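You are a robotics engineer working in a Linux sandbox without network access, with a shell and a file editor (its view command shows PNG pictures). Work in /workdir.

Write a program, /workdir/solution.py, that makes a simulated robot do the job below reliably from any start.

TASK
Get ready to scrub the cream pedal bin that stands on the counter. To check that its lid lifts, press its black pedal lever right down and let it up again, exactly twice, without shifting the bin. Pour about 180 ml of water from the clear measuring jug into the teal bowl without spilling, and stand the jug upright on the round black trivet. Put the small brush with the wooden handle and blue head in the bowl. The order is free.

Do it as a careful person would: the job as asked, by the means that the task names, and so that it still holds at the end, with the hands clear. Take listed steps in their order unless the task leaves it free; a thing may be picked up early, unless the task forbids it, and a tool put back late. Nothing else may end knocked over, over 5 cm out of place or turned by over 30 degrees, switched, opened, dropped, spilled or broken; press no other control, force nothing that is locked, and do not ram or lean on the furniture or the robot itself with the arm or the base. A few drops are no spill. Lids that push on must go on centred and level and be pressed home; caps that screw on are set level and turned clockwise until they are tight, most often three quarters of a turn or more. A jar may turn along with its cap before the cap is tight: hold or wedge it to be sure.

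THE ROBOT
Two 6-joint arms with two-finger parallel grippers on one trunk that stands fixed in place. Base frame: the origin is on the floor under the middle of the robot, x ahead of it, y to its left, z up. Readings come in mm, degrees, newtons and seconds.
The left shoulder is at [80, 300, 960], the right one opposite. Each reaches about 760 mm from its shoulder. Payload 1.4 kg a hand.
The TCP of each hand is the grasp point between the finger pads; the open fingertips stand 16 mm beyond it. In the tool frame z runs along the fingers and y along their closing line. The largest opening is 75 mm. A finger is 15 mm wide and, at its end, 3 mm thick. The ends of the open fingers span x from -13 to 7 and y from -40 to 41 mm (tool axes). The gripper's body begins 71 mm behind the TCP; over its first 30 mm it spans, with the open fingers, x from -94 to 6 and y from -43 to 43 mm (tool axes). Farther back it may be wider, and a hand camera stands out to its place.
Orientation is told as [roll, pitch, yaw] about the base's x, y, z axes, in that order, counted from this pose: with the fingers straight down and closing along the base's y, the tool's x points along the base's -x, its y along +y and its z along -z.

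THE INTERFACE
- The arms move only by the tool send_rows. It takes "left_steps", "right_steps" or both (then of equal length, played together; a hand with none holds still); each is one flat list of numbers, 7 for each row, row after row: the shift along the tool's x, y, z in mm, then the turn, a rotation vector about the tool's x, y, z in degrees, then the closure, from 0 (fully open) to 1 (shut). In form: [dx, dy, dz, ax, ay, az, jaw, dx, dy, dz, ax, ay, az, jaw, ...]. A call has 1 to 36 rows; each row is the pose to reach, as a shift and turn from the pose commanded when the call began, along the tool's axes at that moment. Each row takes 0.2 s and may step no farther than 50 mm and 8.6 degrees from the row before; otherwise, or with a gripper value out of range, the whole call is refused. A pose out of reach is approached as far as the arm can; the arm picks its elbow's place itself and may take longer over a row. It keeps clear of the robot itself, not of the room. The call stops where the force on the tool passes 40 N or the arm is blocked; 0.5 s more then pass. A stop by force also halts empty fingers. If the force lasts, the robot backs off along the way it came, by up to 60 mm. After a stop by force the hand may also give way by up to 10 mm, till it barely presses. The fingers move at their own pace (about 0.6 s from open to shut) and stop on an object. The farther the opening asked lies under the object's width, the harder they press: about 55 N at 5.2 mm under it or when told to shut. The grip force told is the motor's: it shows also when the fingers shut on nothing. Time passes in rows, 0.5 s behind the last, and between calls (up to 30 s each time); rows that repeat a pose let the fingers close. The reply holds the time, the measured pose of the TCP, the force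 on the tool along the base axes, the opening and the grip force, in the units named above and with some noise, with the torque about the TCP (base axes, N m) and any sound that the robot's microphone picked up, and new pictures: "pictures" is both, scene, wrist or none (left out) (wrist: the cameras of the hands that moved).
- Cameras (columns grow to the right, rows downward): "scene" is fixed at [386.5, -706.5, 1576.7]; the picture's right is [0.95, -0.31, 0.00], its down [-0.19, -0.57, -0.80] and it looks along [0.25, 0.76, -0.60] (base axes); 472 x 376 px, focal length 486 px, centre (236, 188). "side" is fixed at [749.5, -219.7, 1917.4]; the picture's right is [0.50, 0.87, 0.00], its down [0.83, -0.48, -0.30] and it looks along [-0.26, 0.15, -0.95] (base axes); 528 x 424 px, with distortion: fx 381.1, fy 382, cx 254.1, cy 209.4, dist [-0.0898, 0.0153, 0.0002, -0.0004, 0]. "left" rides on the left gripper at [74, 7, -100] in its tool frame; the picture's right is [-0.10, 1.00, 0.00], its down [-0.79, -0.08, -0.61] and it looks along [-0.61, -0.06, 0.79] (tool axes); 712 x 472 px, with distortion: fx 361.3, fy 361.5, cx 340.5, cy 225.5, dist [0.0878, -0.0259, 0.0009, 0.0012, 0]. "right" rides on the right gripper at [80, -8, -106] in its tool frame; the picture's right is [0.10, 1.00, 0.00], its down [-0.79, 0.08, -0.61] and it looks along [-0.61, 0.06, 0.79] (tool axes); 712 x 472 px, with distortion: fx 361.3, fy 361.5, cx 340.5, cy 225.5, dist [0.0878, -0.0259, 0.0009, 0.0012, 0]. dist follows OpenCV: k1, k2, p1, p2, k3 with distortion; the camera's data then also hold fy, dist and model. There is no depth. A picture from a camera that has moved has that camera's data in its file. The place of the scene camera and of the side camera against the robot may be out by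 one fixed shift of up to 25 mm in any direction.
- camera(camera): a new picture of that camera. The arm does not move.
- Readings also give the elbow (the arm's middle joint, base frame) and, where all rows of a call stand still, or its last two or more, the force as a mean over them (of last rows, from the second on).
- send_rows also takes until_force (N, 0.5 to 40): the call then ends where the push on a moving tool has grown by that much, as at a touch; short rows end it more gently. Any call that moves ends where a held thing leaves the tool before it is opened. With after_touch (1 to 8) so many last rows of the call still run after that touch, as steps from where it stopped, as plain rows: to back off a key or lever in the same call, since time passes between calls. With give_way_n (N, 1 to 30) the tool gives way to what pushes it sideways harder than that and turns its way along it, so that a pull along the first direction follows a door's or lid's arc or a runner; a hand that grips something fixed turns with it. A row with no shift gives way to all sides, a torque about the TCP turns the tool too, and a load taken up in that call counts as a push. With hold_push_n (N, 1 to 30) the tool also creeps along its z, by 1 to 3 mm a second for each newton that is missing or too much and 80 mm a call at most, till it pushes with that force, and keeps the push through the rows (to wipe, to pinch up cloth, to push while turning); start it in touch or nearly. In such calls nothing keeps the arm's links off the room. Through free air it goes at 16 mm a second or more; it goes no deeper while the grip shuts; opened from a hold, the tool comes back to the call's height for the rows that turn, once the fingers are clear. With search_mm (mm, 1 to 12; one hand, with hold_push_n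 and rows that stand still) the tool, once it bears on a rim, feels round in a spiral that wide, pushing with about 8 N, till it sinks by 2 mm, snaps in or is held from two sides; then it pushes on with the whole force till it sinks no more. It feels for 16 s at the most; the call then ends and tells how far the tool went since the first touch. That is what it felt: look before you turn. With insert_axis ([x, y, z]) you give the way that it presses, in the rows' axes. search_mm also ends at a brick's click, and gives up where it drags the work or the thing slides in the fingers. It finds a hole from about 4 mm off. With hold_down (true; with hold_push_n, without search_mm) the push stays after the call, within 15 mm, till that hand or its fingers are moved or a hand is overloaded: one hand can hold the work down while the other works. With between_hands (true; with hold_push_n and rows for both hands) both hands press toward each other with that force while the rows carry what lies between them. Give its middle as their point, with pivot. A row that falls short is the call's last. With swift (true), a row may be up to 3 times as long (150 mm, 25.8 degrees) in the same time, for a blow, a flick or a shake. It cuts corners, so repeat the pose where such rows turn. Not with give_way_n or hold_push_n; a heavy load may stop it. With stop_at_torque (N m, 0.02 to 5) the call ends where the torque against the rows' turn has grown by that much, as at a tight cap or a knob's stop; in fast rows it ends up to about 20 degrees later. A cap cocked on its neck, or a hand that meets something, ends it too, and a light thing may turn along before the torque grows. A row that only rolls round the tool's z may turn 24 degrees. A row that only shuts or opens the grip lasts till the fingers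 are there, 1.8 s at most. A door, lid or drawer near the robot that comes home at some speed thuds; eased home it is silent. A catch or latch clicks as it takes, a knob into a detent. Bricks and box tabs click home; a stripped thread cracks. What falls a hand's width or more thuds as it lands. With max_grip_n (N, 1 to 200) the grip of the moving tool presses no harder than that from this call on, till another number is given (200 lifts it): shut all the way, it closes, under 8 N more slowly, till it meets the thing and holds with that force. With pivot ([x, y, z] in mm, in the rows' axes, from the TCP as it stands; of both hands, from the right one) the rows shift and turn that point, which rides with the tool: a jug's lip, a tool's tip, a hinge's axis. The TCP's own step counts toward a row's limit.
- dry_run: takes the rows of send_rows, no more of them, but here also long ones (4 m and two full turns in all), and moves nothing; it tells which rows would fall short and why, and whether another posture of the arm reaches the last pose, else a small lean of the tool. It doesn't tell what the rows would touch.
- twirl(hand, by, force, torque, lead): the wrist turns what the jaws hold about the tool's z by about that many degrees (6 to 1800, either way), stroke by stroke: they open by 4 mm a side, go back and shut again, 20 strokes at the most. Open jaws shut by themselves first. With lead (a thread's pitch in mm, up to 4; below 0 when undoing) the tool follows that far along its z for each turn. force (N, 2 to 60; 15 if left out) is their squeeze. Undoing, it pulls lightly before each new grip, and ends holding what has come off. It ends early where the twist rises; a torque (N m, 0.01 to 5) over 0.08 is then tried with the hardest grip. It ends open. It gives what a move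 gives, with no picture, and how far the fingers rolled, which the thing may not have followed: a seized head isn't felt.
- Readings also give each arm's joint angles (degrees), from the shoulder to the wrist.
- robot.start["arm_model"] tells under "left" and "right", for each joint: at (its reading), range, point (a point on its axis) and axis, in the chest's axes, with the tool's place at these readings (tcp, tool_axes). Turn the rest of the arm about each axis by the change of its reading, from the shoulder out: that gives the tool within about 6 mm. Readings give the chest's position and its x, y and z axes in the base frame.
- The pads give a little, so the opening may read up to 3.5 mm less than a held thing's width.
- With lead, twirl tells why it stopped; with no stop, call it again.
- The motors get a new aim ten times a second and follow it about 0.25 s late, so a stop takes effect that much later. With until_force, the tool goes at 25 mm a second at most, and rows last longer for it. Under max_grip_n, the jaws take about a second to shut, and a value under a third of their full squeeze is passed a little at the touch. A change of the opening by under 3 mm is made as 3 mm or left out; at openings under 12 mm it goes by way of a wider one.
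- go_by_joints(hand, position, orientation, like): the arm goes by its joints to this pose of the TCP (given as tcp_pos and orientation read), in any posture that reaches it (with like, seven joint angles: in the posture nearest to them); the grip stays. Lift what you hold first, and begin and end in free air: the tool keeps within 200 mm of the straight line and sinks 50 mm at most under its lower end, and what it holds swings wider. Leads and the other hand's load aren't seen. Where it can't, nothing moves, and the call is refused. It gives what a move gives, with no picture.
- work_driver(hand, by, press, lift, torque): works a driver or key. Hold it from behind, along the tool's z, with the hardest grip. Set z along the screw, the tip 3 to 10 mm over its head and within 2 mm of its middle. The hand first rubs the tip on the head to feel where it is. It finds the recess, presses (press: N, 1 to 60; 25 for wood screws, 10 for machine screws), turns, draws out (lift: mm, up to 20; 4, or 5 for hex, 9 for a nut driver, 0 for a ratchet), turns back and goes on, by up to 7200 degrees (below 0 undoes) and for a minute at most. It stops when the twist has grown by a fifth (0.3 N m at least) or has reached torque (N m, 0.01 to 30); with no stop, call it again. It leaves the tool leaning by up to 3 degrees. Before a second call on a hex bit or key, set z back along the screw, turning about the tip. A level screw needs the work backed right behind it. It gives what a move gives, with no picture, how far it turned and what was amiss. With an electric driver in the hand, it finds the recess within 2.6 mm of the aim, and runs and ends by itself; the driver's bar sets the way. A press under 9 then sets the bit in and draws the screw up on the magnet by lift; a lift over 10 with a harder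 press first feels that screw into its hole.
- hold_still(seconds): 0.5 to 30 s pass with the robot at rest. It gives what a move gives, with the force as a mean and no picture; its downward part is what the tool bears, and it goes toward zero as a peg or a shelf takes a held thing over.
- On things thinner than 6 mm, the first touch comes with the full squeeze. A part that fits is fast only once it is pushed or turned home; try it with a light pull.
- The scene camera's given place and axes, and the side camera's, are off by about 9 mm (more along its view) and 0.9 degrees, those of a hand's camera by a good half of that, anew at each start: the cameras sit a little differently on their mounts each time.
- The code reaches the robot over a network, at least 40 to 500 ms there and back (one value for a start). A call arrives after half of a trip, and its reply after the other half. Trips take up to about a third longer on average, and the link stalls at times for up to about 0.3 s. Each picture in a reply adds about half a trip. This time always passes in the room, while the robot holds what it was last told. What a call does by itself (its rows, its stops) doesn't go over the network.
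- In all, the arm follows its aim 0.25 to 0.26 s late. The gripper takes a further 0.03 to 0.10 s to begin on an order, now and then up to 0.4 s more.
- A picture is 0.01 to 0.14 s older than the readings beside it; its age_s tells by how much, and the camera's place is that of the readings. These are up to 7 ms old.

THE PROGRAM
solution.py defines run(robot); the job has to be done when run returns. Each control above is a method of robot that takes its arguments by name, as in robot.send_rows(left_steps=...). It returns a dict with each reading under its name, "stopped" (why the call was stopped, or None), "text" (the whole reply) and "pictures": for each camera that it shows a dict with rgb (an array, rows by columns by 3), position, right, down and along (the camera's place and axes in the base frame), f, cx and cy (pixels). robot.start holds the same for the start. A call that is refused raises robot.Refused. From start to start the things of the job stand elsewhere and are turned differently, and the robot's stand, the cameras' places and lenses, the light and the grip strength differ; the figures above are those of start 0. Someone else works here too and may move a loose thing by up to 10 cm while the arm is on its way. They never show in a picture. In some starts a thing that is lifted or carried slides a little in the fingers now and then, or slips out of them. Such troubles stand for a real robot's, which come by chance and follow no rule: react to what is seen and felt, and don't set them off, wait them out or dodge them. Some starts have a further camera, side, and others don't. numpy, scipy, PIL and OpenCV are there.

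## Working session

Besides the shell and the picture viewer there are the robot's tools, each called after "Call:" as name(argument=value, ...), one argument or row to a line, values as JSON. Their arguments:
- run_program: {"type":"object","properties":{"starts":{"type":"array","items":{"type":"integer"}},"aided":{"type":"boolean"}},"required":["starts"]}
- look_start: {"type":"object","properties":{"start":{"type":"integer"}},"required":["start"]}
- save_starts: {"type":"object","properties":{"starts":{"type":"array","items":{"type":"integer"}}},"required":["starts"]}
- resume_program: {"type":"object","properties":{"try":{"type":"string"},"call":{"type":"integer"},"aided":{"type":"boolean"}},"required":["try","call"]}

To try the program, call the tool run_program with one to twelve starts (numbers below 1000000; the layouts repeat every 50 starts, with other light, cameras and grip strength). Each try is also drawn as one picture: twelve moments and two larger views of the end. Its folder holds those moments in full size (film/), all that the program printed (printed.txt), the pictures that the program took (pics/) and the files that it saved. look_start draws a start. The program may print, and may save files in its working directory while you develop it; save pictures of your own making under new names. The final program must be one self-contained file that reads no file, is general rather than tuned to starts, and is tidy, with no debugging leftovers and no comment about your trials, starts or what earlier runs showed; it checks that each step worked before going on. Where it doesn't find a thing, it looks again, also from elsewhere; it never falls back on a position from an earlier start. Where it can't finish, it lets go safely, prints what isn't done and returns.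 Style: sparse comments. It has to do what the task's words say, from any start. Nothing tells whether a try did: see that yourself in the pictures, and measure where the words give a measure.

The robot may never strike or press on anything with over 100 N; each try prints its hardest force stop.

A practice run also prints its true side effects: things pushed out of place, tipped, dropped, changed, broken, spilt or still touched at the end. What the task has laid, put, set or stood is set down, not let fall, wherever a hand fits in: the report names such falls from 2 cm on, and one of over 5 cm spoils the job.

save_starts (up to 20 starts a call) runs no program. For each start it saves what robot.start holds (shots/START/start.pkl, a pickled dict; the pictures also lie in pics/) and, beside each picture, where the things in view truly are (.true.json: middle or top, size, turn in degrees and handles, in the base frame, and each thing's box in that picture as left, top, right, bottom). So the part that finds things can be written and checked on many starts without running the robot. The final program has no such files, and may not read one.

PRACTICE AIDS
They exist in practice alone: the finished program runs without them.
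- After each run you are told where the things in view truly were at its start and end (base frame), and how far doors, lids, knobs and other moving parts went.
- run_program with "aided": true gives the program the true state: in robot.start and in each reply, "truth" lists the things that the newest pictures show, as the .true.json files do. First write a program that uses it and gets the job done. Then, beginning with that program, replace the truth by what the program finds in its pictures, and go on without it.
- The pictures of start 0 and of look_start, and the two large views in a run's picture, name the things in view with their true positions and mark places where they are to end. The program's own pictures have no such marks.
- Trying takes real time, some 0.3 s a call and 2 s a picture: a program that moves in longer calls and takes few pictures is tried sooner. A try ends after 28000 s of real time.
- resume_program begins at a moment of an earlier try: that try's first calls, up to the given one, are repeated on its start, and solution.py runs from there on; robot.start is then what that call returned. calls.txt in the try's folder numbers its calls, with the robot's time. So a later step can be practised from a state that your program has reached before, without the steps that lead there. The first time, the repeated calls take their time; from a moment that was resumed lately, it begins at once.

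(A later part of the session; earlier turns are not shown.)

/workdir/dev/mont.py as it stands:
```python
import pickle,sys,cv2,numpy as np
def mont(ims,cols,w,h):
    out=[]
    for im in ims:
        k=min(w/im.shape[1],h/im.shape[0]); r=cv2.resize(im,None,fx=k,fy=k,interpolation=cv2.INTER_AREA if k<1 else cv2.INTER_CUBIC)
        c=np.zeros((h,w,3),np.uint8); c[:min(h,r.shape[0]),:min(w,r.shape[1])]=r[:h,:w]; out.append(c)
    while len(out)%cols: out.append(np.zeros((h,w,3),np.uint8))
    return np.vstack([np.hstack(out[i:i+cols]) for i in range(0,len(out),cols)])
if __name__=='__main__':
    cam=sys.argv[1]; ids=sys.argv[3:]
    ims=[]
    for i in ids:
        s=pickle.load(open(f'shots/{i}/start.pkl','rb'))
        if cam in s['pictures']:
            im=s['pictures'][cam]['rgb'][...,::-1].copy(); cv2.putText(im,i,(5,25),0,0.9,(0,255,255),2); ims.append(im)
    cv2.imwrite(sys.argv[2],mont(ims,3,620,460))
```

View /workdir/view/a.png

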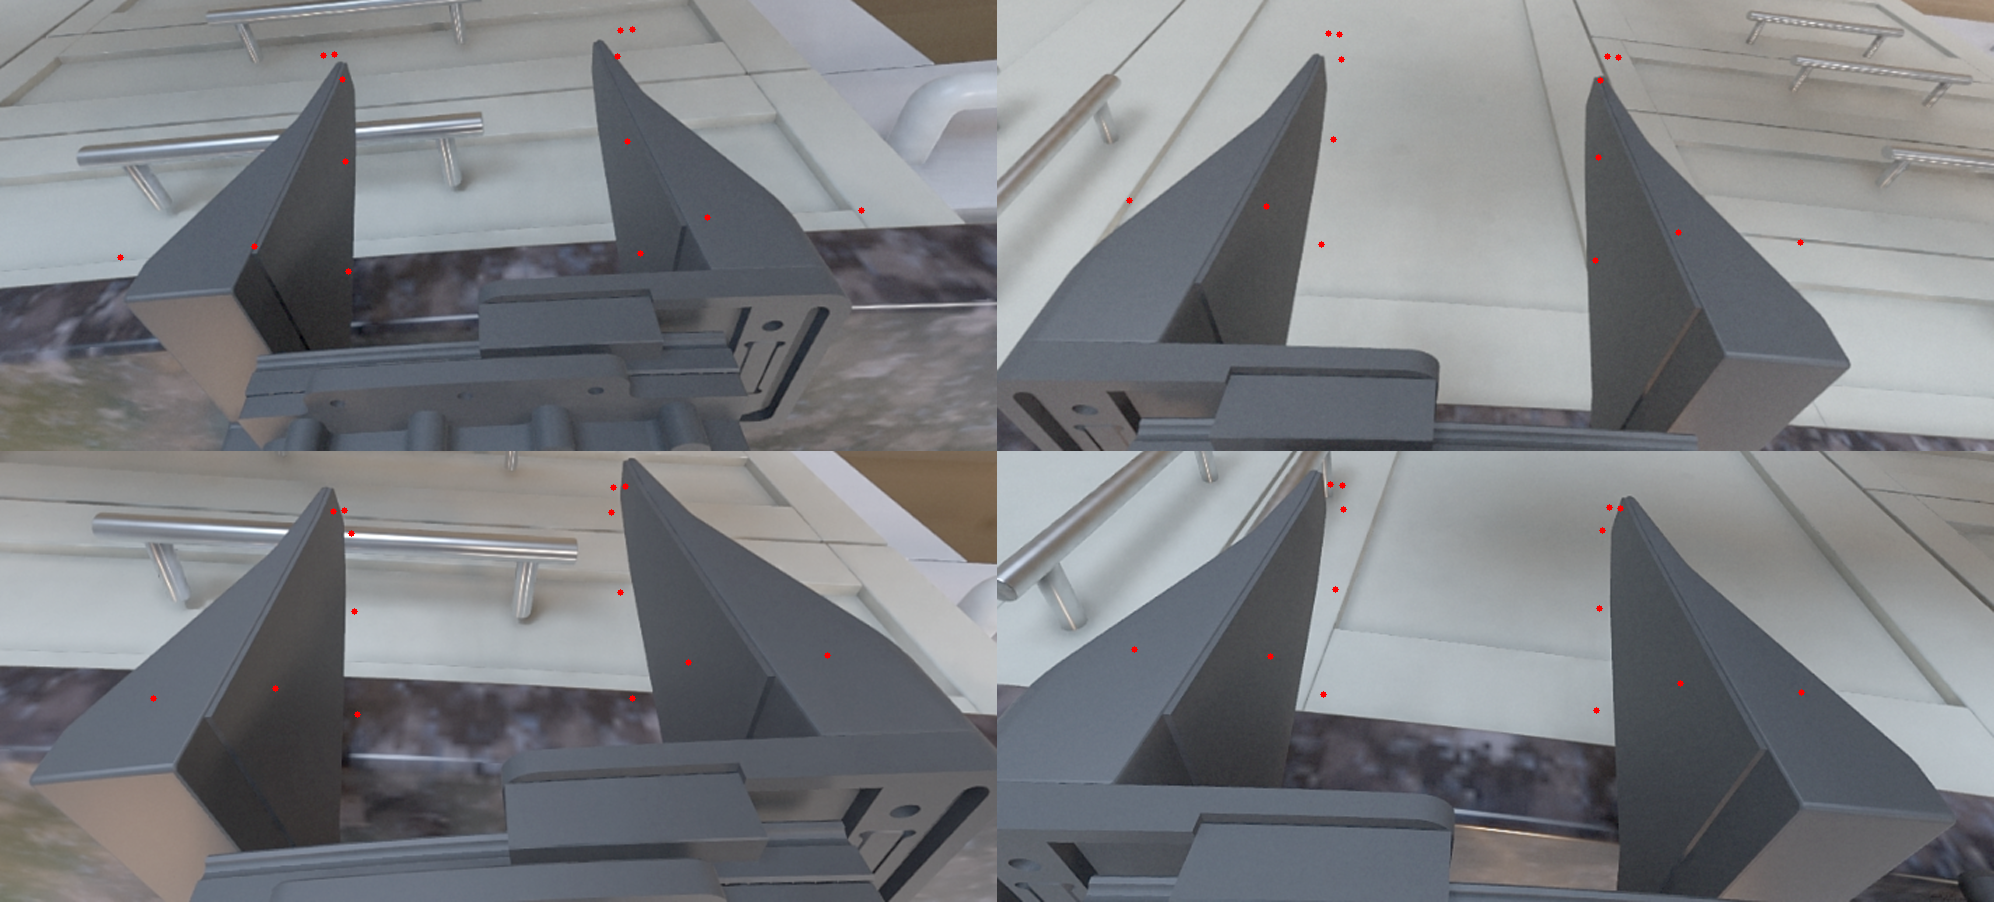

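```bash
cd /workdir && ls dev dev/parts runs && cat dev/parts/0_head.py
```

```text
dev:
ba.py
ba_004_start0.pkl
ba_004_start2.pkl
ba_004_start5.pkl
ba_004_start8.pkl
base.py
cal_004_start0.pkl
cal_004_start2.pkl
cal_004_start5.pkl
cal_004_start8.pkl
e1.py
e2.py
e3.py
e4.py
e5.py
kin.py
lib.py
mont.py
mp.py
parts
summ.py
t1.py
vis.py

dev/parts:
0_head.py
1_view.py

runs:
003_start0
004_start0
004_start2
004_start5
004_start8
005_start0
006_start0
007_start0
"""Try the bin's pedal twice, pour 180 ml into the bowl, stand the jug on the trivet
and lay the brush in the bowl.

Lengths are in mm and angles in degrees; poses are 4x4 matrices in the base frame.
"""
import itertools
from functools import cached_property

import cv2
import numpy as np
from numpy.linalg import inv, norm
from scipy.spatial.transform import Rotation

COUNTER = 915.0
POUR_ML = 180.0
X, Y, Z = np.eye(3)


class Trouble(Exception):
    """A step has not worked."""


# ---------------------------------------------------------------- geometry

def sin(degrees):
    return np.sin(np.radians(degrees))


def cos(degrees):
    return np.cos(np.radians(degrees))


def heading(v):
    return np.degrees(np.arctan2(v[..., 1], v[..., 0]))


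def wrap(degrees):
    return (degrees + 180) % 360 - 180


def unit(v):
    return v / (norm(v, axis=-1, keepdims=True) + 1e-9)


def vec(*parts):
    return np.stack(np.broadcast_arrays(*parts), -1).astype(float)


def grid(*axes):
    return vec(*np.meshgrid(*axes, indexing="ij")).reshape(-1, len(axes))


def pose(shift=(0, 0, 0), turn=(0, 0, 0)):
    """Poses from shifts and rotation vectors."""
    shift, turn = np.broadcast_arrays(np.asarray(shift, float), np.radians(turn))
    T = np.zeros(shift.shape[:-1] + (4, 4))
    T[..., :3, :3] = Rotation.from_rotvec(turn.reshape(-1, 3).copy()).as_matrix().reshape(shift.shape + (3,))
    T[..., :3, 3] = shift
    T[..., 3, 3] = 1
    return T


def turn_of(T):
    return Rotation.from_matrix(T[..., :3, :3]).as_rotvec(degrees=True)


def turned(axis, degrees):
    return pose(turn=np.multiply.outer(degrees, axis))


def standing(x, y, yaw=0.0, z=COUNTER):
    return pose(vec(x, y, z), vec(0, 0, yaw))


def carry(T, points):
    """Points given in the frames T, in the frame that T is given in."""
    points = np.asarray(points, float)
    if points.ndim == 1:
        return T[..., :3, :3] @ points + T[..., :3, 3]
    return points @ np.swapaxes(T[..., :3, :3], -1, -2) + T[..., None, :3, 3]


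def tool(place, yaw, lean, roll=0.0):
    """A hand whose fingers lean from straight down toward the heading yaw."""
    return pose(place, vec(0, 0, yaw)) @ turned(Y, 180.0 - lean) @ turned(Z, roll)


def between(A, B, mm, degrees):
    """Even steps from A, which is left out, to B."""
    shift, turn = B[:3, 3] - A[:3, 3], turn_of(inv(A) @ B)
    count = int(max(1, np.ceil(norm(shift) / mm), np.ceil(norm(turn) / degrees)))
    share = np.arange(1, count + 1)[:, None] / count
    return pose(share * shift) @ A @ pose(turn=share * turn)


def through(poses, mm, degrees):
    return np.concatenate([between(A, B, mm, degrees) for A, B in zip(poses, poses[1:])])


def robust_fit(residuals, x, sigma, scales):
    """Least squares that shuts out ever smaller outliers, with a prior around zero."""
    for scale in scales:
        r = residuals(x)
        J = np.array([residuals(x + 1e-3 * step) - r for step in np.eye(len(x))]).T / 1e-3
        JW = J.T / (1 + (r / scale) ** 2) ** 2 / scale
        x = x - np.linalg.solve(JW @ J + np.diag(sigma ** -2.0), JW @ r + x / sigma ** 2)
    return x


def climb(score, x, spread, rounds=14, count=120):
    """The best parameters near x and their score; score takes many sets at once."""
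    random = np.random.default_rng(0)
    best = mean = np.array(x, float)
    cover = np.diag(np.square(spread, dtype=float))
    for _ in range(rounds):
        trials = np.vstack([best, mean, random.multivariate_normal(mean, cover, count)])
        scores = score(trials)
        elite = trials[np.argsort(-scores)[:count // 8]]
        cover = 0.3 * cover + 0.7 * (elite - mean).T @ (elite - mean) / len(elite)
        best, mean = elite[0], elite.mean(0)
    return best, scores.max()


def peaks(score, trials, count, apart):
    """The best of the trials, no two of them nearer than apart in all parameters."""
    scores = np.concatenate([score(part) for part in np.array_split(trials, len(trials) // 500 + 1)])
    found = []
    while len(found) < count and np.isfinite(scores).any():
        found.append(trials[scores.argmax()])
        scores[(abs(trials - found[-1]) < apart).all(1)] = -np.inf
    return found


# -------------------------------------------------------------- kinematics

BASES = {"left": vec(60, 300, 960), "right": vec(60, -300, 960)}
SHOULDER, UPPER_ARM, FOREARM, WRIST = 20.0, 264.0, 252.2, 74.0
TCP = vec(43.8, 0, 166.4)
CHAIN = ((0 * Z, Z), (SHOULDER * X, Y), (UPPER_ARM * Z, Y), (FOREARM * Z, Y), (WRIST * Z, -X), (0 * Z, Z))
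LOWEST = vec(-100, -70, 18, -74, -88, -118)
HIGHEST = vec(100, 118, 158, 101, 88, 118)
STIFFNESS = vec(80, 80, 80, 10, 10, 10) * 1000 * np.pi / 180  # N mm per degree
FRICTION = vec(0.2, 0.8, 0.8, 0.4, 0.2, 0.2)  # degrees by which a joint trails its command


def links(hand, q):
    """The frames of the six joints and of the tool."""
    T, frames = pose(BASES[hand]), []
    for (shift, axis), angle in zip(CHAIN, np.moveaxis(q, -1, 0)):
        T = T @ pose(shift, np.multiply.outer(angle, axis))
        frames.append(T)
    return frames + [T @ pose(TCP)]


def forward(hand, q):
    return links(hand, q)[-1]


def inverse(hand, T):
    """Joint angles for tool poses; beyond reach the elbow's angle is zero."""
    x, z = T[..., :3, 0], T[..., :3, 2]
    wrist = carry(T, -TCP) - BASES[hand]
    swing = heading(wrist)
    out, across = vec(cos(swing), sin(swing), 0), vec(-sin(swing), cos(swing), 0)
    pitch = heading(vec(z[..., 2], (z * out).sum(-1))) % 360
    side = np.degrees(np.arcsin(np.clip((z * across).sum(-1), -1, 1)))
    hinge = cos(pitch)[..., None] * out - sin(pitch)[..., None] * Z
    roll = heading(vec((hinge * x).sum(-1), (np.cross(hinge, x) * z).sum(-1)))
    span = vec(wrist[..., 2] - WRIST * cos(pitch), (wrist * out).sum(-1) - WRIST * sin(pitch) - SHOULDER)
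    bend = ((span ** 2).sum(-1) - UPPER_ARM ** 2 - FOREARM ** 2) / (2 * UPPER_ARM * FOREARM)
    elbow = np.degrees(np.arccos(np.clip(bend, -1, 1)))
    shoulder = heading(span) - heading(vec(UPPER_ARM + FOREARM * cos(elbow), FOREARM * sin(elbow)))
    return vec(swing, shoulder, elbow, pitch - shoulder - elbow, side, roll)


def joint_room(hand, T):
    q = inverse(hand, T)
    return np.minimum(q - LOWEST, HIGHEST - q).min(-1)


def give(hand, q, force, point):
    """How far the soft joints yield to a force on a point of the tool."""
    *joints, T = links(hand, q)
    at = carry(T, point)
    torques = [np.cross(J[..., :3, :3] @ axis, at - J[..., :3, 3]) @ force for J, (_, axis) in zip(joints, CHAIN)]
    return vec(*torques) / STIFFNESS


def read_pose(reply, hand):
    turn = Rotation.from_euler("xyz", reply[hand + "_orientation"], degrees=True).as_rotvec(degrees=True)
    return pose(reply[hand + "_tcp_pos"], turn) @ turned(Y, 180.0)
```

```bash
cd /workdir && cat dev/parts/1_view.py && cat dev/lib.py && cat dev/t1.py && cat dev/base.py
```

```text
# ---------------------------------------------------------------- pictures

class View:
    """A picture of a hand's camera, with the camera's pose T."""

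    def __init__(self, hand, picture, reply):
        self.hand, self.rgb = hand, np.ascontiguousarray(picture["rgb"], np.uint8)
        self.focal = vec(picture["f"], picture.get("fy", picture["f"]))
        self.centre = vec(picture["cx"], picture["cy"])
        self.dist = np.array(picture.get("dist", np.zeros(5)), float)
        axes = Rotation.from_matrix(vec(picture["right"], picture["down"], picture["along"]))
        self.T = pose(picture["position"], axes.as_rotvec(degrees=True))
        self.joints = inverse(hand, read_pose(reply, hand))
        self.mount = inv(read_pose(reply, hand)) @ self.T
        self.width = reply[hand + "_width"]
        self.free = np.ones(self.rgb.shape[:2], np.float32)

    def project(self, points, T=None):
        p = carry(inv(self.T if T is None else T), points)
        depth = np.maximum(p[..., 2], 1.0)
        x, y = p[..., 0] / depth, p[..., 1] / depth
        k1, k2, p1, p2, k3 = self.dist
        r = np.minimum(x * x + y * y, 2.0)
        gain = 1 + r * (k1 + r * (k2 + r * k3)) + np.clip(2 * (p1 * y + p2 * x), -0.1, 0.1)
        return vec(x * gain + p2 * r, y * gain + p1 * r) * self.focal + self.centre

    def rays(self, pixels):
        flat = ((pixels - self.centre) / self.focal).reshape(-1, 1, 2)
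        flat = cv2.undistortPointsIter(flat, np.eye(3), self.dist, None, None, (3, 20, 1e-7))[:, 0]
        return vec(flat[:, 0], flat[:, 1], 1)

    def hide(self, points, T=None, margin=9):
        """Leave out what lies behind the hull of these points."""
        hull = cv2.convexHull(np.clip(self.project(points, T), -4000, 4000).round().astype(np.int32))
        cv2.fillConvexPoly(self.free, hull, 0)
        cv2.polylines(self.free, [hull], True, 0, margin)

    @cached_property
    def features(self):
        grey = cv2.cvtColor(self.rgb, cv2.COLOR_RGB2GRAY)
        grey = (255 * (grey / max(grey.max(), 1)) ** 0.7).astype(np.uint8)
        sift = cv2.SIFT_create(2500, contrastThreshold=0.012)
        keys, marks = sift.detectAndCompute(grey, self.free.astype(np.uint8))
        if len(keys) < 2:
            return np.ones((2, 3)), np.zeros((2, 128), np.float32)
        return self.rays(np.array([key.pt for key in keys])), np.sqrt(marks / marks.sum(1, keepdims=True))


def matches(a, b, most=120):
    """The rays of two views toward the same spots."""
    (rays_a, marks_a), (rays_b, marks_b) = a.features, b.features
    likeness = marks_a @ marks_b.T
    partner = likeness.argmax(1)
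    second, first = np.partition(likeness, -2, axis=1)[:, -2:].T
    good = (likeness.argmax(0)[partner] == np.arange(len(partner))) & (1 - first < 0.65 * (1 - second))
    pairs = np.stack([rays_a[good], rays_b[partner[good]]], 1)
    if len(pairs) < 20:
        return pairs[:0]
    _, fits = cv2.findEssentialMat(pairs[:, 0, :2].copy(), pairs[:, 1, :2].copy(), np.eye(3), cv2.RANSAC, 0.999, 0.003)
    if fits is None or fits.sum() < 15:
        return pairs[:0]
    return np.random.default_rng(0).permutation(pairs[fits[:, 0] > 0])[:most]


class Ties:
    """Spots seen in pairs of views; most of them lie on the counter."""

    def __init__(self, views, pairs):
        found = [matches(views[a], views[b]) for a, b in pairs]
        self.rays = np.concatenate(found)
        self.views = np.repeat(pairs, [len(rays) for rays in found], axis=0)

    def errors(self, cameras, on_counter=True):
        """In about pixels: how far the rays pass each other, and meet off the counter."""
        T = cameras[self.views]
        rays = unit(np.einsum("nkij,nkj->nki", T[..., :3, :3], self.rays))
        (a, b), (eye_a, eye_b) = np.swapaxes(rays, 0, 1), np.swapaxes(T[..., :3, 3], 0, 1)
        normal_a, normal_b = np.cross(eye_b - eye_a, a), np.cross(eye_b - eye_a, b)
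        passing = (normal_a * b).sum(1) / np.sqrt((normal_a ** 2 + normal_b ** 2).sum(1) + 1)
        if not on_counter:
            return 500 * passing
        spot = eye_a + a * ((COUNTER - eye_a[:, 2]) / np.minimum(a[:, 2], -0.01))[:, None]
        height = (np.cross(unit(spot - eye_b), b) * unit(normal_b)).sum(1)
        return 500 * np.r_[passing, 0.7 * height * np.clip(-10 * a[:, 2] - 1, 0, 1)]


JOINT_DOUBT = vec(0.4, 0.4, 0.4, 1.2, 1.2, 4.0)
MOUNT_DOUBT = vec(4, 4, 6, 0.5, 0.5, 0.5)
POSE_DOUBT = vec(1.0, 1.0, 1.0, 0.25, 0.25, 0.25)


def calibrate(views):
    hands = sorted({v.hand for v in views})
    which = np.array([hands.index(v.hand) for v in views])
    joints, mounts = np.array([v.joints for v in views]), np.array([v.mount for v in views])
    bases = pose([BASES[v.hand] - BASES["left"] for v in views])
    pairs = [(a, b) for a, b in itertools.combinations(range(len(views)), 2)
             if 15 < norm(views[a].T[:3, 3] - views[b].T[:3, 3]) < 260]
    ties = Ties(views, pairs)
    k = 12 * len(hands)

    def cameras(x):
        arm, own = x[:k].reshape(-1, 12)[which], x[k:].reshape(-1, 6)
        hand = bases @ forward("left", joints + arm[:, :6]) @ pose(own[:, :3], own[:, 3:])
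        return hand @ mounts @ pose(arm[:, 6:9], arm[:, 9:])

    sigma = np.r_[np.tile(np.r_[JOINT_DOUBT, MOUNT_DOUBT], len(hands)), np.tile(POSE_DOUBT, len(views))]
    x = robust_fit(lambda x: ties.errors(cameras(x), False), 0 * sigma, sigma, (60, 20, 6))
    x = robust_fit(lambda x: ties.errors(cameras(x)), x, sigma, (16, 10, 6, 4, 2.5, 1.5, 1.2))
    return x, cameras(x), ties
import glob,pickle,sys,time
for _f in sorted(glob.glob('/workdir/dev/parts/*.py')): exec(compile(open(_f).read(),_f,'exec'))
from mont import mont
np.set_printoptions(precision=1,suppress=True,linewidth=200)
def load(run,tags=None):
    out=[]
    for tag,r,c in pickle.load(open(f'/workdir/runs/{run}/log.pkl','rb')):
        if 'left_tcp_pos' in r: last=r
        for n,p in r['pictures'].items():
            if n in('left','right') and (tags is None or tag in tags) and tag!='start':
                v=View(n,p,last); v.tag=tag; v.truth={x['name']:x for x in r.get('truth',[]) if 'centre' in x}; out.append(v)
    return out
def start_truth(n):
    import json
    t={}
    for c in('scene','side'):
        for x in json.load(open(f'/workdir/shots/{n%50}/pics/000_{c}.true.json'))['things']:
            t[x['name']]=dict(x,centre=x.get('centre',x.get('top')))
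    j=t['measuring jug']; az=wrap(j['yaw']+180)
    return dict(jug=np.r_[np.array(j['centre'][:2])+16.5*vec(cos(az),sin(az)),az],bowl=np.array(t['teal bowl']['centre'][:2]),trivet=np.r_[t['trivet']['centre'][:2],t['trivet']['yaw']],brush=np.r_[t['pastry brush']['centre'][:2],t['pastry brush']['yaw']],bin=np.array(t['pedal']['centre'][:2])+[150,0])
def rect(v,P):
    uv=v.project(P).astype(np.float32); return cv2.remap(v.rgb[...,::-1].copy(),uv[...,0],uv[...,1],cv2.INTER_CUBIC)
def dots(im,uv,col=(0,255,255),k=1):
    for u in np.clip(((uv.reshape(-1,2)+.5)*k-.5),-5000,5000): cv2.circle(im,(int(u[0]*16),int(u[1]*16)),12,col,-1,cv2.LINE_AA,4)
from lib import *
for run in sys.argv[1:]:
    V=load(run,['move']); t=time.time()
    for v in V:
        S=np.array([cv2.GaussianBlur(w.rgb,(0,0),2).max(2) for w in V[::2] if w.hand==v.hand])
        v.free=1-cv2.dilate(((np.sort(S,0)[-2]<95)*(np.arange(472)[:,None]>165)).astype(np.float32),np.ones((9,9)))
    x,C,ties=calibrate(V); e=ties.errors(C).reshape(2,-1)
    print(run,time.time()-t,e.shape,np.median(abs(e),1),(abs(e[1])<1).mean()); print(x[:24].reshape(2,12)); own=x[24:].reshape(-1,6); print(np.round(own.std(0)*10)); 
    pickle.dump((x,C),open(f'cal_{run}.pkl','wb'))
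import numpy as np, cv2, pickle
from scipy.spatial.transform import Rotation as Rot

DOWN = np.diag([-1.0, 1.0, -1.0])
def rot(axis, deg):
    return Rot.from_rotvec(np.asarray(axis, float) * np.radians(deg)).as_matrix()
X,Y,Z=np.eye(3)
def pose(R, p):
    T = np.eye(4); T[:3,:3]=R; T[:3,3]=p; return T
def tool(yaw, lean, roll=0):
    return rot(Z,yaw) @ rot(Y,-lean) @ DOWN @ rot(Z,roll)
def read_pose(r, hand):
    return pose(Rot.from_euler('xyz', r[hand+'_orientation'], degrees=True).as_matrix() @ DOWN, r[hand+'_tcp_pos'])
def ik(hand, T):
    R,p=T[:3,:3],T[:3,3]
    W=p-166.4*R[:,2]-43.8*R[:,0]
    b=np.array([60,300 if hand=='left' else -300,960.])
    a=np.arctan2(W[1]-b[1],W[0]-b[0])
    e=np.array([np.cos(a),np.sin(a),0]); m=np.array([-np.sin(a),np.cos(a),0])
    z=R[:,2]; pitch=np.arctan2(z@e,z[2])%(2*np.pi); side=np.arcsin(z@m)
    d=np.sin(pitch)*e+np.cos(pitch)*Z
    n=np.cross(m,d)
    roll=np.arctan2(np.cross(n,R[:,0])@z,n@R[:,0])
    P=W-74*d-b-20*e
    r,h=P@e,P[2]; L=np.hypot(r,h)
    c=(L*L-264**2-252.2**2)/(2*264*252.2)
    el=np.arccos(np.clip(c,-1,1))
    sh=np.arctan2(r,h)-np.arctan2(252.2*np.sin(el),264+252.2*np.cos(el))
    q=np.degrees([a,sh,el,pitch-sh-el,side,roll])+[0,0,13.76,-13.76,0,0]
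    return q,L
LO=np.array([-148,-88,2,-88,-88,-118]);HI=np.array([148,118,175,88,88,118])
def ok(hand,T,m=3):
    q,L=ik(hand,T); return L<510 and np.all(q>LO+m) and np.all(q<HI-m)

class Rig:
    def __init__(s, robot):
        s.robot=robot; s.last=robot.start; s.log=[('start',robot.start,None)]
        s.cmd={h:read_pose(s.last,h) for h in('left','right')}
        s.jaw={h:(0. if s.last[h+'_width']>70 else 1.) for h in('left','right')}
    def rec(s,tag,r):
        if 'left_tcp_pos' in r: s.last=r
        s.log.append((tag,r,{h:T.copy() for h,T in s.cmd.items()})); return r
    def now(s,h): return read_pose(s.last,h)
    def save(s):
        pickle.dump(s.log,open('log.pkl','wb'))
    def interp(s,A,B,mm=30,deg=6):
        rv=Rot.from_matrix(A[:3,:3].T@B[:3,:3]).as_rotvec()
        n=int(max(1,np.ceil(np.linalg.norm(B[:3,3]-A[:3,3])/mm),np.ceil(np.degrees(np.linalg.norm(rv))/deg)))
        return [pose(A[:3,:3]@Rot.from_rotvec(rv*k/n).as_matrix(),A[:3,3]+(B[:3,3]-A[:3,3])*k/n) for k in range(1,n+1)]
    def rows(s,h,path):
        I=np.linalg.inv(s.cmd[h]); out=[]
        for T in path:
            D=I@T; out+=[*D[:3,3],*Rot.from_matrix(D[:3,:3]).as_rotvec(degrees=True),s.jaw[h]]
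        return [float(v) for v in out]
    def play(s,h,path,tag='move',**kw):
        for i in range(0,len(path),36):
            c=path[i:i+36]
            r=s.robot.send_rows(**{h+'_steps':s.rows(h,c)},**kw)
            s.cmd[h]=c[-1] if not r['stopped'] else read_pose(r,h)
            s.rec(tag,r)
            if r['stopped']:
                print('STOP',tag,r['stopped']); break
        return r
    def go(s,h,*Ts,mm=30,deg=6,hold=0,**kw):
        path=[];A=s.cmd[h]
        for T in Ts:
            path+=s.interp(A,T,mm,deg); A=T
        return s.play(h,path+[A]*hold,**kw)
    def grip(s,h,j,**kw):
        s.jaw[h]=j; return s.play(h,[s.cmd[h]]*3,tag='grip',**kw)
    def shot(s,c,tag='shot'):
        return s.rec(tag,s.robot.camera(camera=c))
    def say(s,h,tag=''):
        D=np.linalg.inv(s.cmd[h])@s.now(h)
        print(tag,h,'t',s.last['t'],'pos',s.last[h+'_tcp_pos'],'err',(s.now(h)[:3,3]-s.cmd[h][:3,3]).round(1),Rot.from_matrix(D[:3,:3]).as_rotvec(degrees=True).round(1),'F',s.last[h+'_ft_force'],s.last[h+'_torque'],'w',s.last[h+'_width'],s.last[h+'_gripper_force'])
def shifted(T,d):
    return pose(T[:3,:3],T[:3,3]+np.asarray(d,float))
def truth(r):
    t=r['truth']
    if isinstance(t,dict): t=t['things']
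    return {x['name']:x for x in t if 'centre' in x}
def run(robot):
    g=Rig(robot)
    try: main(g)
    finally: g.save()
```

```bash
cd /workdir && cat dev/e2.py; echo -----; cat dev/e4.py; echo -----; cat dev/e5.py; ls runs/004_start0/pics | head -60; cat dev/mont.py dev/mp.py; ls view
```

```text
def main(g):
    t=truth(g.last); J=t['measuring jug']; H=np.array(J['handles'][0]); B=np.array(t['teal bowl']['centre']); P=np.array(t['pedal']['centre'])
    for h in('left','right'):
        T=g.cmd[h]
        g.go(h,pose(T[:3,:3],[T[0,3]-10,T[1,3],max(T[2,3],970)]),pose(tool(0,25),[290,np.sign(T[1,3])*300,1100]))
    x=B[0]; yaw=(J['yaw']+180)%180-90
    def sweep(h,Ts):
        for T in Ts:
            if not ok(h,T): print('skip',T[:3,3],ik(h,T)); continue
            for S in g.interp(g.cmd[h],T,70,14):
                if ok(h,S): g.go(h,S,pictures='wrist',hold=1)
    sweep('right',[pose(tool(0,25),[290,-300,1100]),pose(tool(25,28,20),[300,-250,1120]),pose(tool(10,28,-20),[x-230,-130,1110]),pose(tool(-15,32),[x-150,-130,1080]),pose(tool(0,40),[x-100,H[1],1070]),pose(tool(35,42),[x-60,H[1]-130,1080]),pose(tool(50,50),[x,H[1]-130,1060]),pose(tool(10,55),[H[0]-120,H[1]-40,1030]),pose(tool(yaw,68),[H[0]-110,H[1],1030]),pose(tool(yaw,68),[H[0]-60,H[1],1030]),pose(tool(yaw,50),[H[0]-130,H[1],1100])])
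    g.go('right',pose(tool(0,25),[290,-300,1100]),pictures='wrist')
    sweep('left',[pose(tool(0,25),[290,300,1100]),pose(tool(-25,28,20),[290,250,1120]),pose(tool(-30,32,-20),[x-190,B[1]+110,1100]),pose(tool(-40,40),[x-130,B[1]+80,1060]),pose(tool(10,40),[x-180,B[1]+120,1060]),pose(tool(0,45),[P[0]-80,P[1],1020])])
    g.shot('scene');g.shot('side')
-----
def jug_at(xy,z,az): return pose(rot(Z,az),[xy[0],xy[1],z])
LIP=np.array([70,0,145.])
def pour(B,az,th):
    R=rot(Z,az)@rot(Y,th); u=rot(Z,az)@X
    back=np.interp(th,[0,50,90],[45,18,12]); z=np.interp(th,[0,30,50,62,80,95],[1140,1085,1040,1018,1003,1003])
    lip=np.r_[B[:2]-back*u[:2],z]
    return pose(R,lip-R@LIP)
def main(g):
    t=truth(g.last); J=t['measuring jug']; H=np.array(J['handles'][0]); B=np.array(t['teal bowl']['centre']); V=np.array(t['trivet']['centre'])
    for h in('left','right'):
        T=g.cmd[h]
        g.go(h,pose(T[:3,:3],[T[0,3]-10,T[1,3],max(T[2,3],970)]),pose(tool(0,25),[290,np.sign(T[1,3])*300,1100]))
    def jug(tag):
        r=g.shot('side',tag); g.say('right',tag); j=truth(r)['measuring jug']; print('    ',{k:v for k,v in j.items() if k not in('name','size')})
        return r
    az=J['yaw']+180; u=rot(Z,az)@X; TJ=jug_at(np.array(J['centre'])+16.5*u,915,az)
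    yaw=(J['yaw']+180)%180-90; f=rot(Z,yaw)@X
    G=pose(tool(yaw,68,3),np.r_[H[:2]-7*f[:2],996])
    g.go('left',pose(tool(-35,36),[B[0]-120,B[1]+90,1070]),hold=2); g.shot('left','empty')
    g.jaw['right']=0.53
    g.go('right',shifted(G,-100*f+50*Z),shifted(G,-50*f),hold=2)
    def settle(h,T,n=3):
        for i in range(n):
            e=T[:3,3]-g.now(h)[:3,3]
            if np.linalg.norm(e)<1.5: break
            g.go(h,shifted(g.cmd[h],e),hold=1); g.say(h,'settle')
    settle('right',shifted(G,-50*f)); g.shot('right','pre')
    g.go('right',shifted(g.cmd['right'],50*f),mm=8); settle('right',G); g.shot('right','at'); jug('at')
    g.grip('right',1); g.shot('right','gripped'); jug('gripped')
    K=np.linalg.inv(TJ)@g.cmd['right']
    g.go('right',shifted(g.cmd['right'],60*Z-25*f),mm=8,hold=2); g.shot('right','lifted'); jug('lifted')
    az=100
    g.go('right',pour(B,az,0)@K,mm=15,deg=4); jug('over')
    g.go('right',*[pour(B,az,a)@K for a in range(5,56,5)],mm=15,deg=3)
    for a in [55,58,61,64,67,70,73,76,79]:
        print(ik('right',pour(B,az,a)@K))
        g.go('right',pour(B,az,a)@K,mm=15,deg=0.5,hold=3); g.shot('left',f'flow{a}'); g.rec('hold',g.robot.hold_still(seconds=4)); g.shot('left',f'p{a}'); g.shot('right',f'p{a}'); r=jug(f'p{a}')
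    print(truth(r)['teal bowl']); g.shot('scene')
    g.go('right',*[pour(B,az,a)@K for a in range(75,-1,-5)],mm=15,deg=3); jug('up'); g.shot('left','full'); g.shot('right','up')
    g.go('right',jug_at(V,980,95)@K,jug_at(V,955,95)@K,mm=15,hold=2); jug('above')
    for i in range(8):
        g.go('right',shifted(g.cmd['right'],-4*Z),hold=2); jug('down')
    g.grip('right',0.53); jug('open'); g.shot('right','open')
    g.go('right',shifted(g.cmd['right'],-60*X+10*Z),mm=10); jug('back'); g.shot('right','back')
-----
K=np.array([80,80,80,10,10,10.])
def main(g):
    t=truth(g.last); P=np.array(t['pedal']['centre'])
    for h in('left','right'):
        T=g.cmd[h]
        g.go(h,pose(T[:3,:3],[T[0,3]-10,T[1,3],max(T[2,3],970)]),pose(tool(0,25),[290,np.sign(T[1,3])*300,1100]))
    W=pose(tool(60,45),[P[0]-130,P[1]-230,1030]); print(ik('right',W)); g.go('right',W)
    h='left'; g.jaw[h]=1
    T=pose(tool(0,45),[P[0]-20,P[1],985]); g.go(h,shifted(T,[-30,0,30]),T,hold=2); g.say(h); g.shot('left','pre'); g.shot('right','pre'); g.shot('scene','pre')
    def push(F):
        z=g.now(h)[2,3]; D=shifted(T,[0,0,z-985]); q=ik(h,D)[0]; _,A,Pj=fk(h,q); tip=D[:3,3]+16*D[:3,2]
        qc=q+np.degrees(np.cross(A,tip-Pj)@[0,0,-F]/1000/K)
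        r=g.go(h,fk(h,qc)[0],mm=6,deg=2,hold=2); tt=truth(r)
        N=g.now(h); print(F,'tip',(N[:3,3]+16*N[:3,2]).round(1),r['left_orientation'],r['left_ft_force'],(ik(h,N)[0]-qc).round(1),tt.get('pedal',{}).get('now'),tt.get('pedal bin lid',{}).get('now'),tt.get('pedal bin',{}).get('centre'),r.get('sound'))
    for F in [2,3,4,6,8,10,12,14,16,18,20,22]:
        push(F)
        if F in(10,16,22): g.shot('left',f'f{F}'); g.shot('right',f'f{F}'); g.shot('scene',f'f{F}')
    for F in [18,14,10,8,6,4,2,0,-2]: push(F)
    print(g.last['text'])
000_left.json
000_left.png
000_right.json
000_right.png
000_scene.json
000_scene.png
000_side.json
000_side.png
003_right.json
003_right.png
005_right.json
005_right.png
006_right.json
006_right.png
007_right.json
007_right.png
008_right.json
008_right.png
010_right.json
010_right.png
011_right.json
011_right.png
012_right.json
012_right.png
013_right.json
013_right.png
015_right.json
015_right.png
016_right.json
016_right.png
017_right.json
017_right.png
018_right.json
018_right.png
020_right.json
020_right.png
021_right.json
021_right.png
022_right.json
022_right.png
023_right.json
023_right.png
025_right.json
025_right.png
026_right.json
026_right.png
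027_right.json
027_right.png
029_left.json
029_left.png
030_left.json
030_left.png
031_left.json
031_left.png
032_left.json
032_left.png
034_left.json
034_left.png
035_left.json
035_left.png
import pickle,sys,cv2,numpy as np
def mont(ims,cols,w,h):
    out=[]
    for im in ims:
        k=min(w/im.shape[1],h/im.shape[0]); r=cv2.resize(im,None,fx=k,fy=k,interpolation=cv2.INTER_AREA if k<1 else cv2.INTER_CUBIC)
        c=np.zeros((h,w,3),np.uint8); c[:min(h,r.shape[0]),:min(w,r.shape[1])]=r[:h,:w]; out.append(c)
    while len(out)%cols: out.append(np.zeros((h,w,3),np.uint8))
    return np.vstack([np.hstack(out[i:i+cols]) for i in range(0,len(out),cols)])
if __name__=='__main__':
    cam=sys.argv[1]; ids=sys.argv[3:]
    ims=[]
    for i in ids:
        s=pickle.load(open(f'shots/{i}/start.pkl','rb'))
        if cam in s['pictures']:
            im=s['pictures'][cam]['rgb'][...,::-1].copy(); cv2.putText(im,i,(5,25),0,0.9,(0,255,255),2); ims.append(im)
    cv2.imwrite(sys.argv[2],mont(ims,3,620,460))
import sys,cv2,os
from mont import mont
# mp.py out cols w h files
out,cols,w,h=sys.argv[1],*map(int,sys.argv[2:5])
ims=[]
for f in sys.argv[5:]:
    im=cv2.imread(f)
    if 'left' in f or 'right' in f: im=im[::-1,::-1].copy()
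    cv2.putText(im,os.path.basename(f)[:-4],(5,20),0,0.6,(0,255,255),2); ims.append(im)
cv2.imwrite(out,mont(ims,cols,w,h))
a.png
b.png
```

View /workdir/start0/pics/000_scene.png

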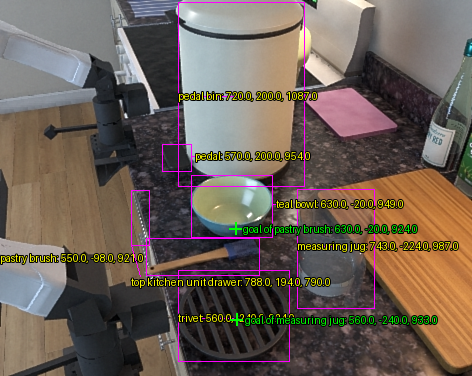

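```bash
cd /workdir && python3 dev/mp.py view/a.png 3 620 411 $(ls runs/004_start5/pics/*_right.png | sed -n '2p;5p;8p;11p;14p;17p;20p;23p') $(ls runs/004_start5/pics/*_left.png | sed -n '2p;6p;10p;14p'); ls runs/004_start5/pics/*.png | wc -l
```

```text
41
```

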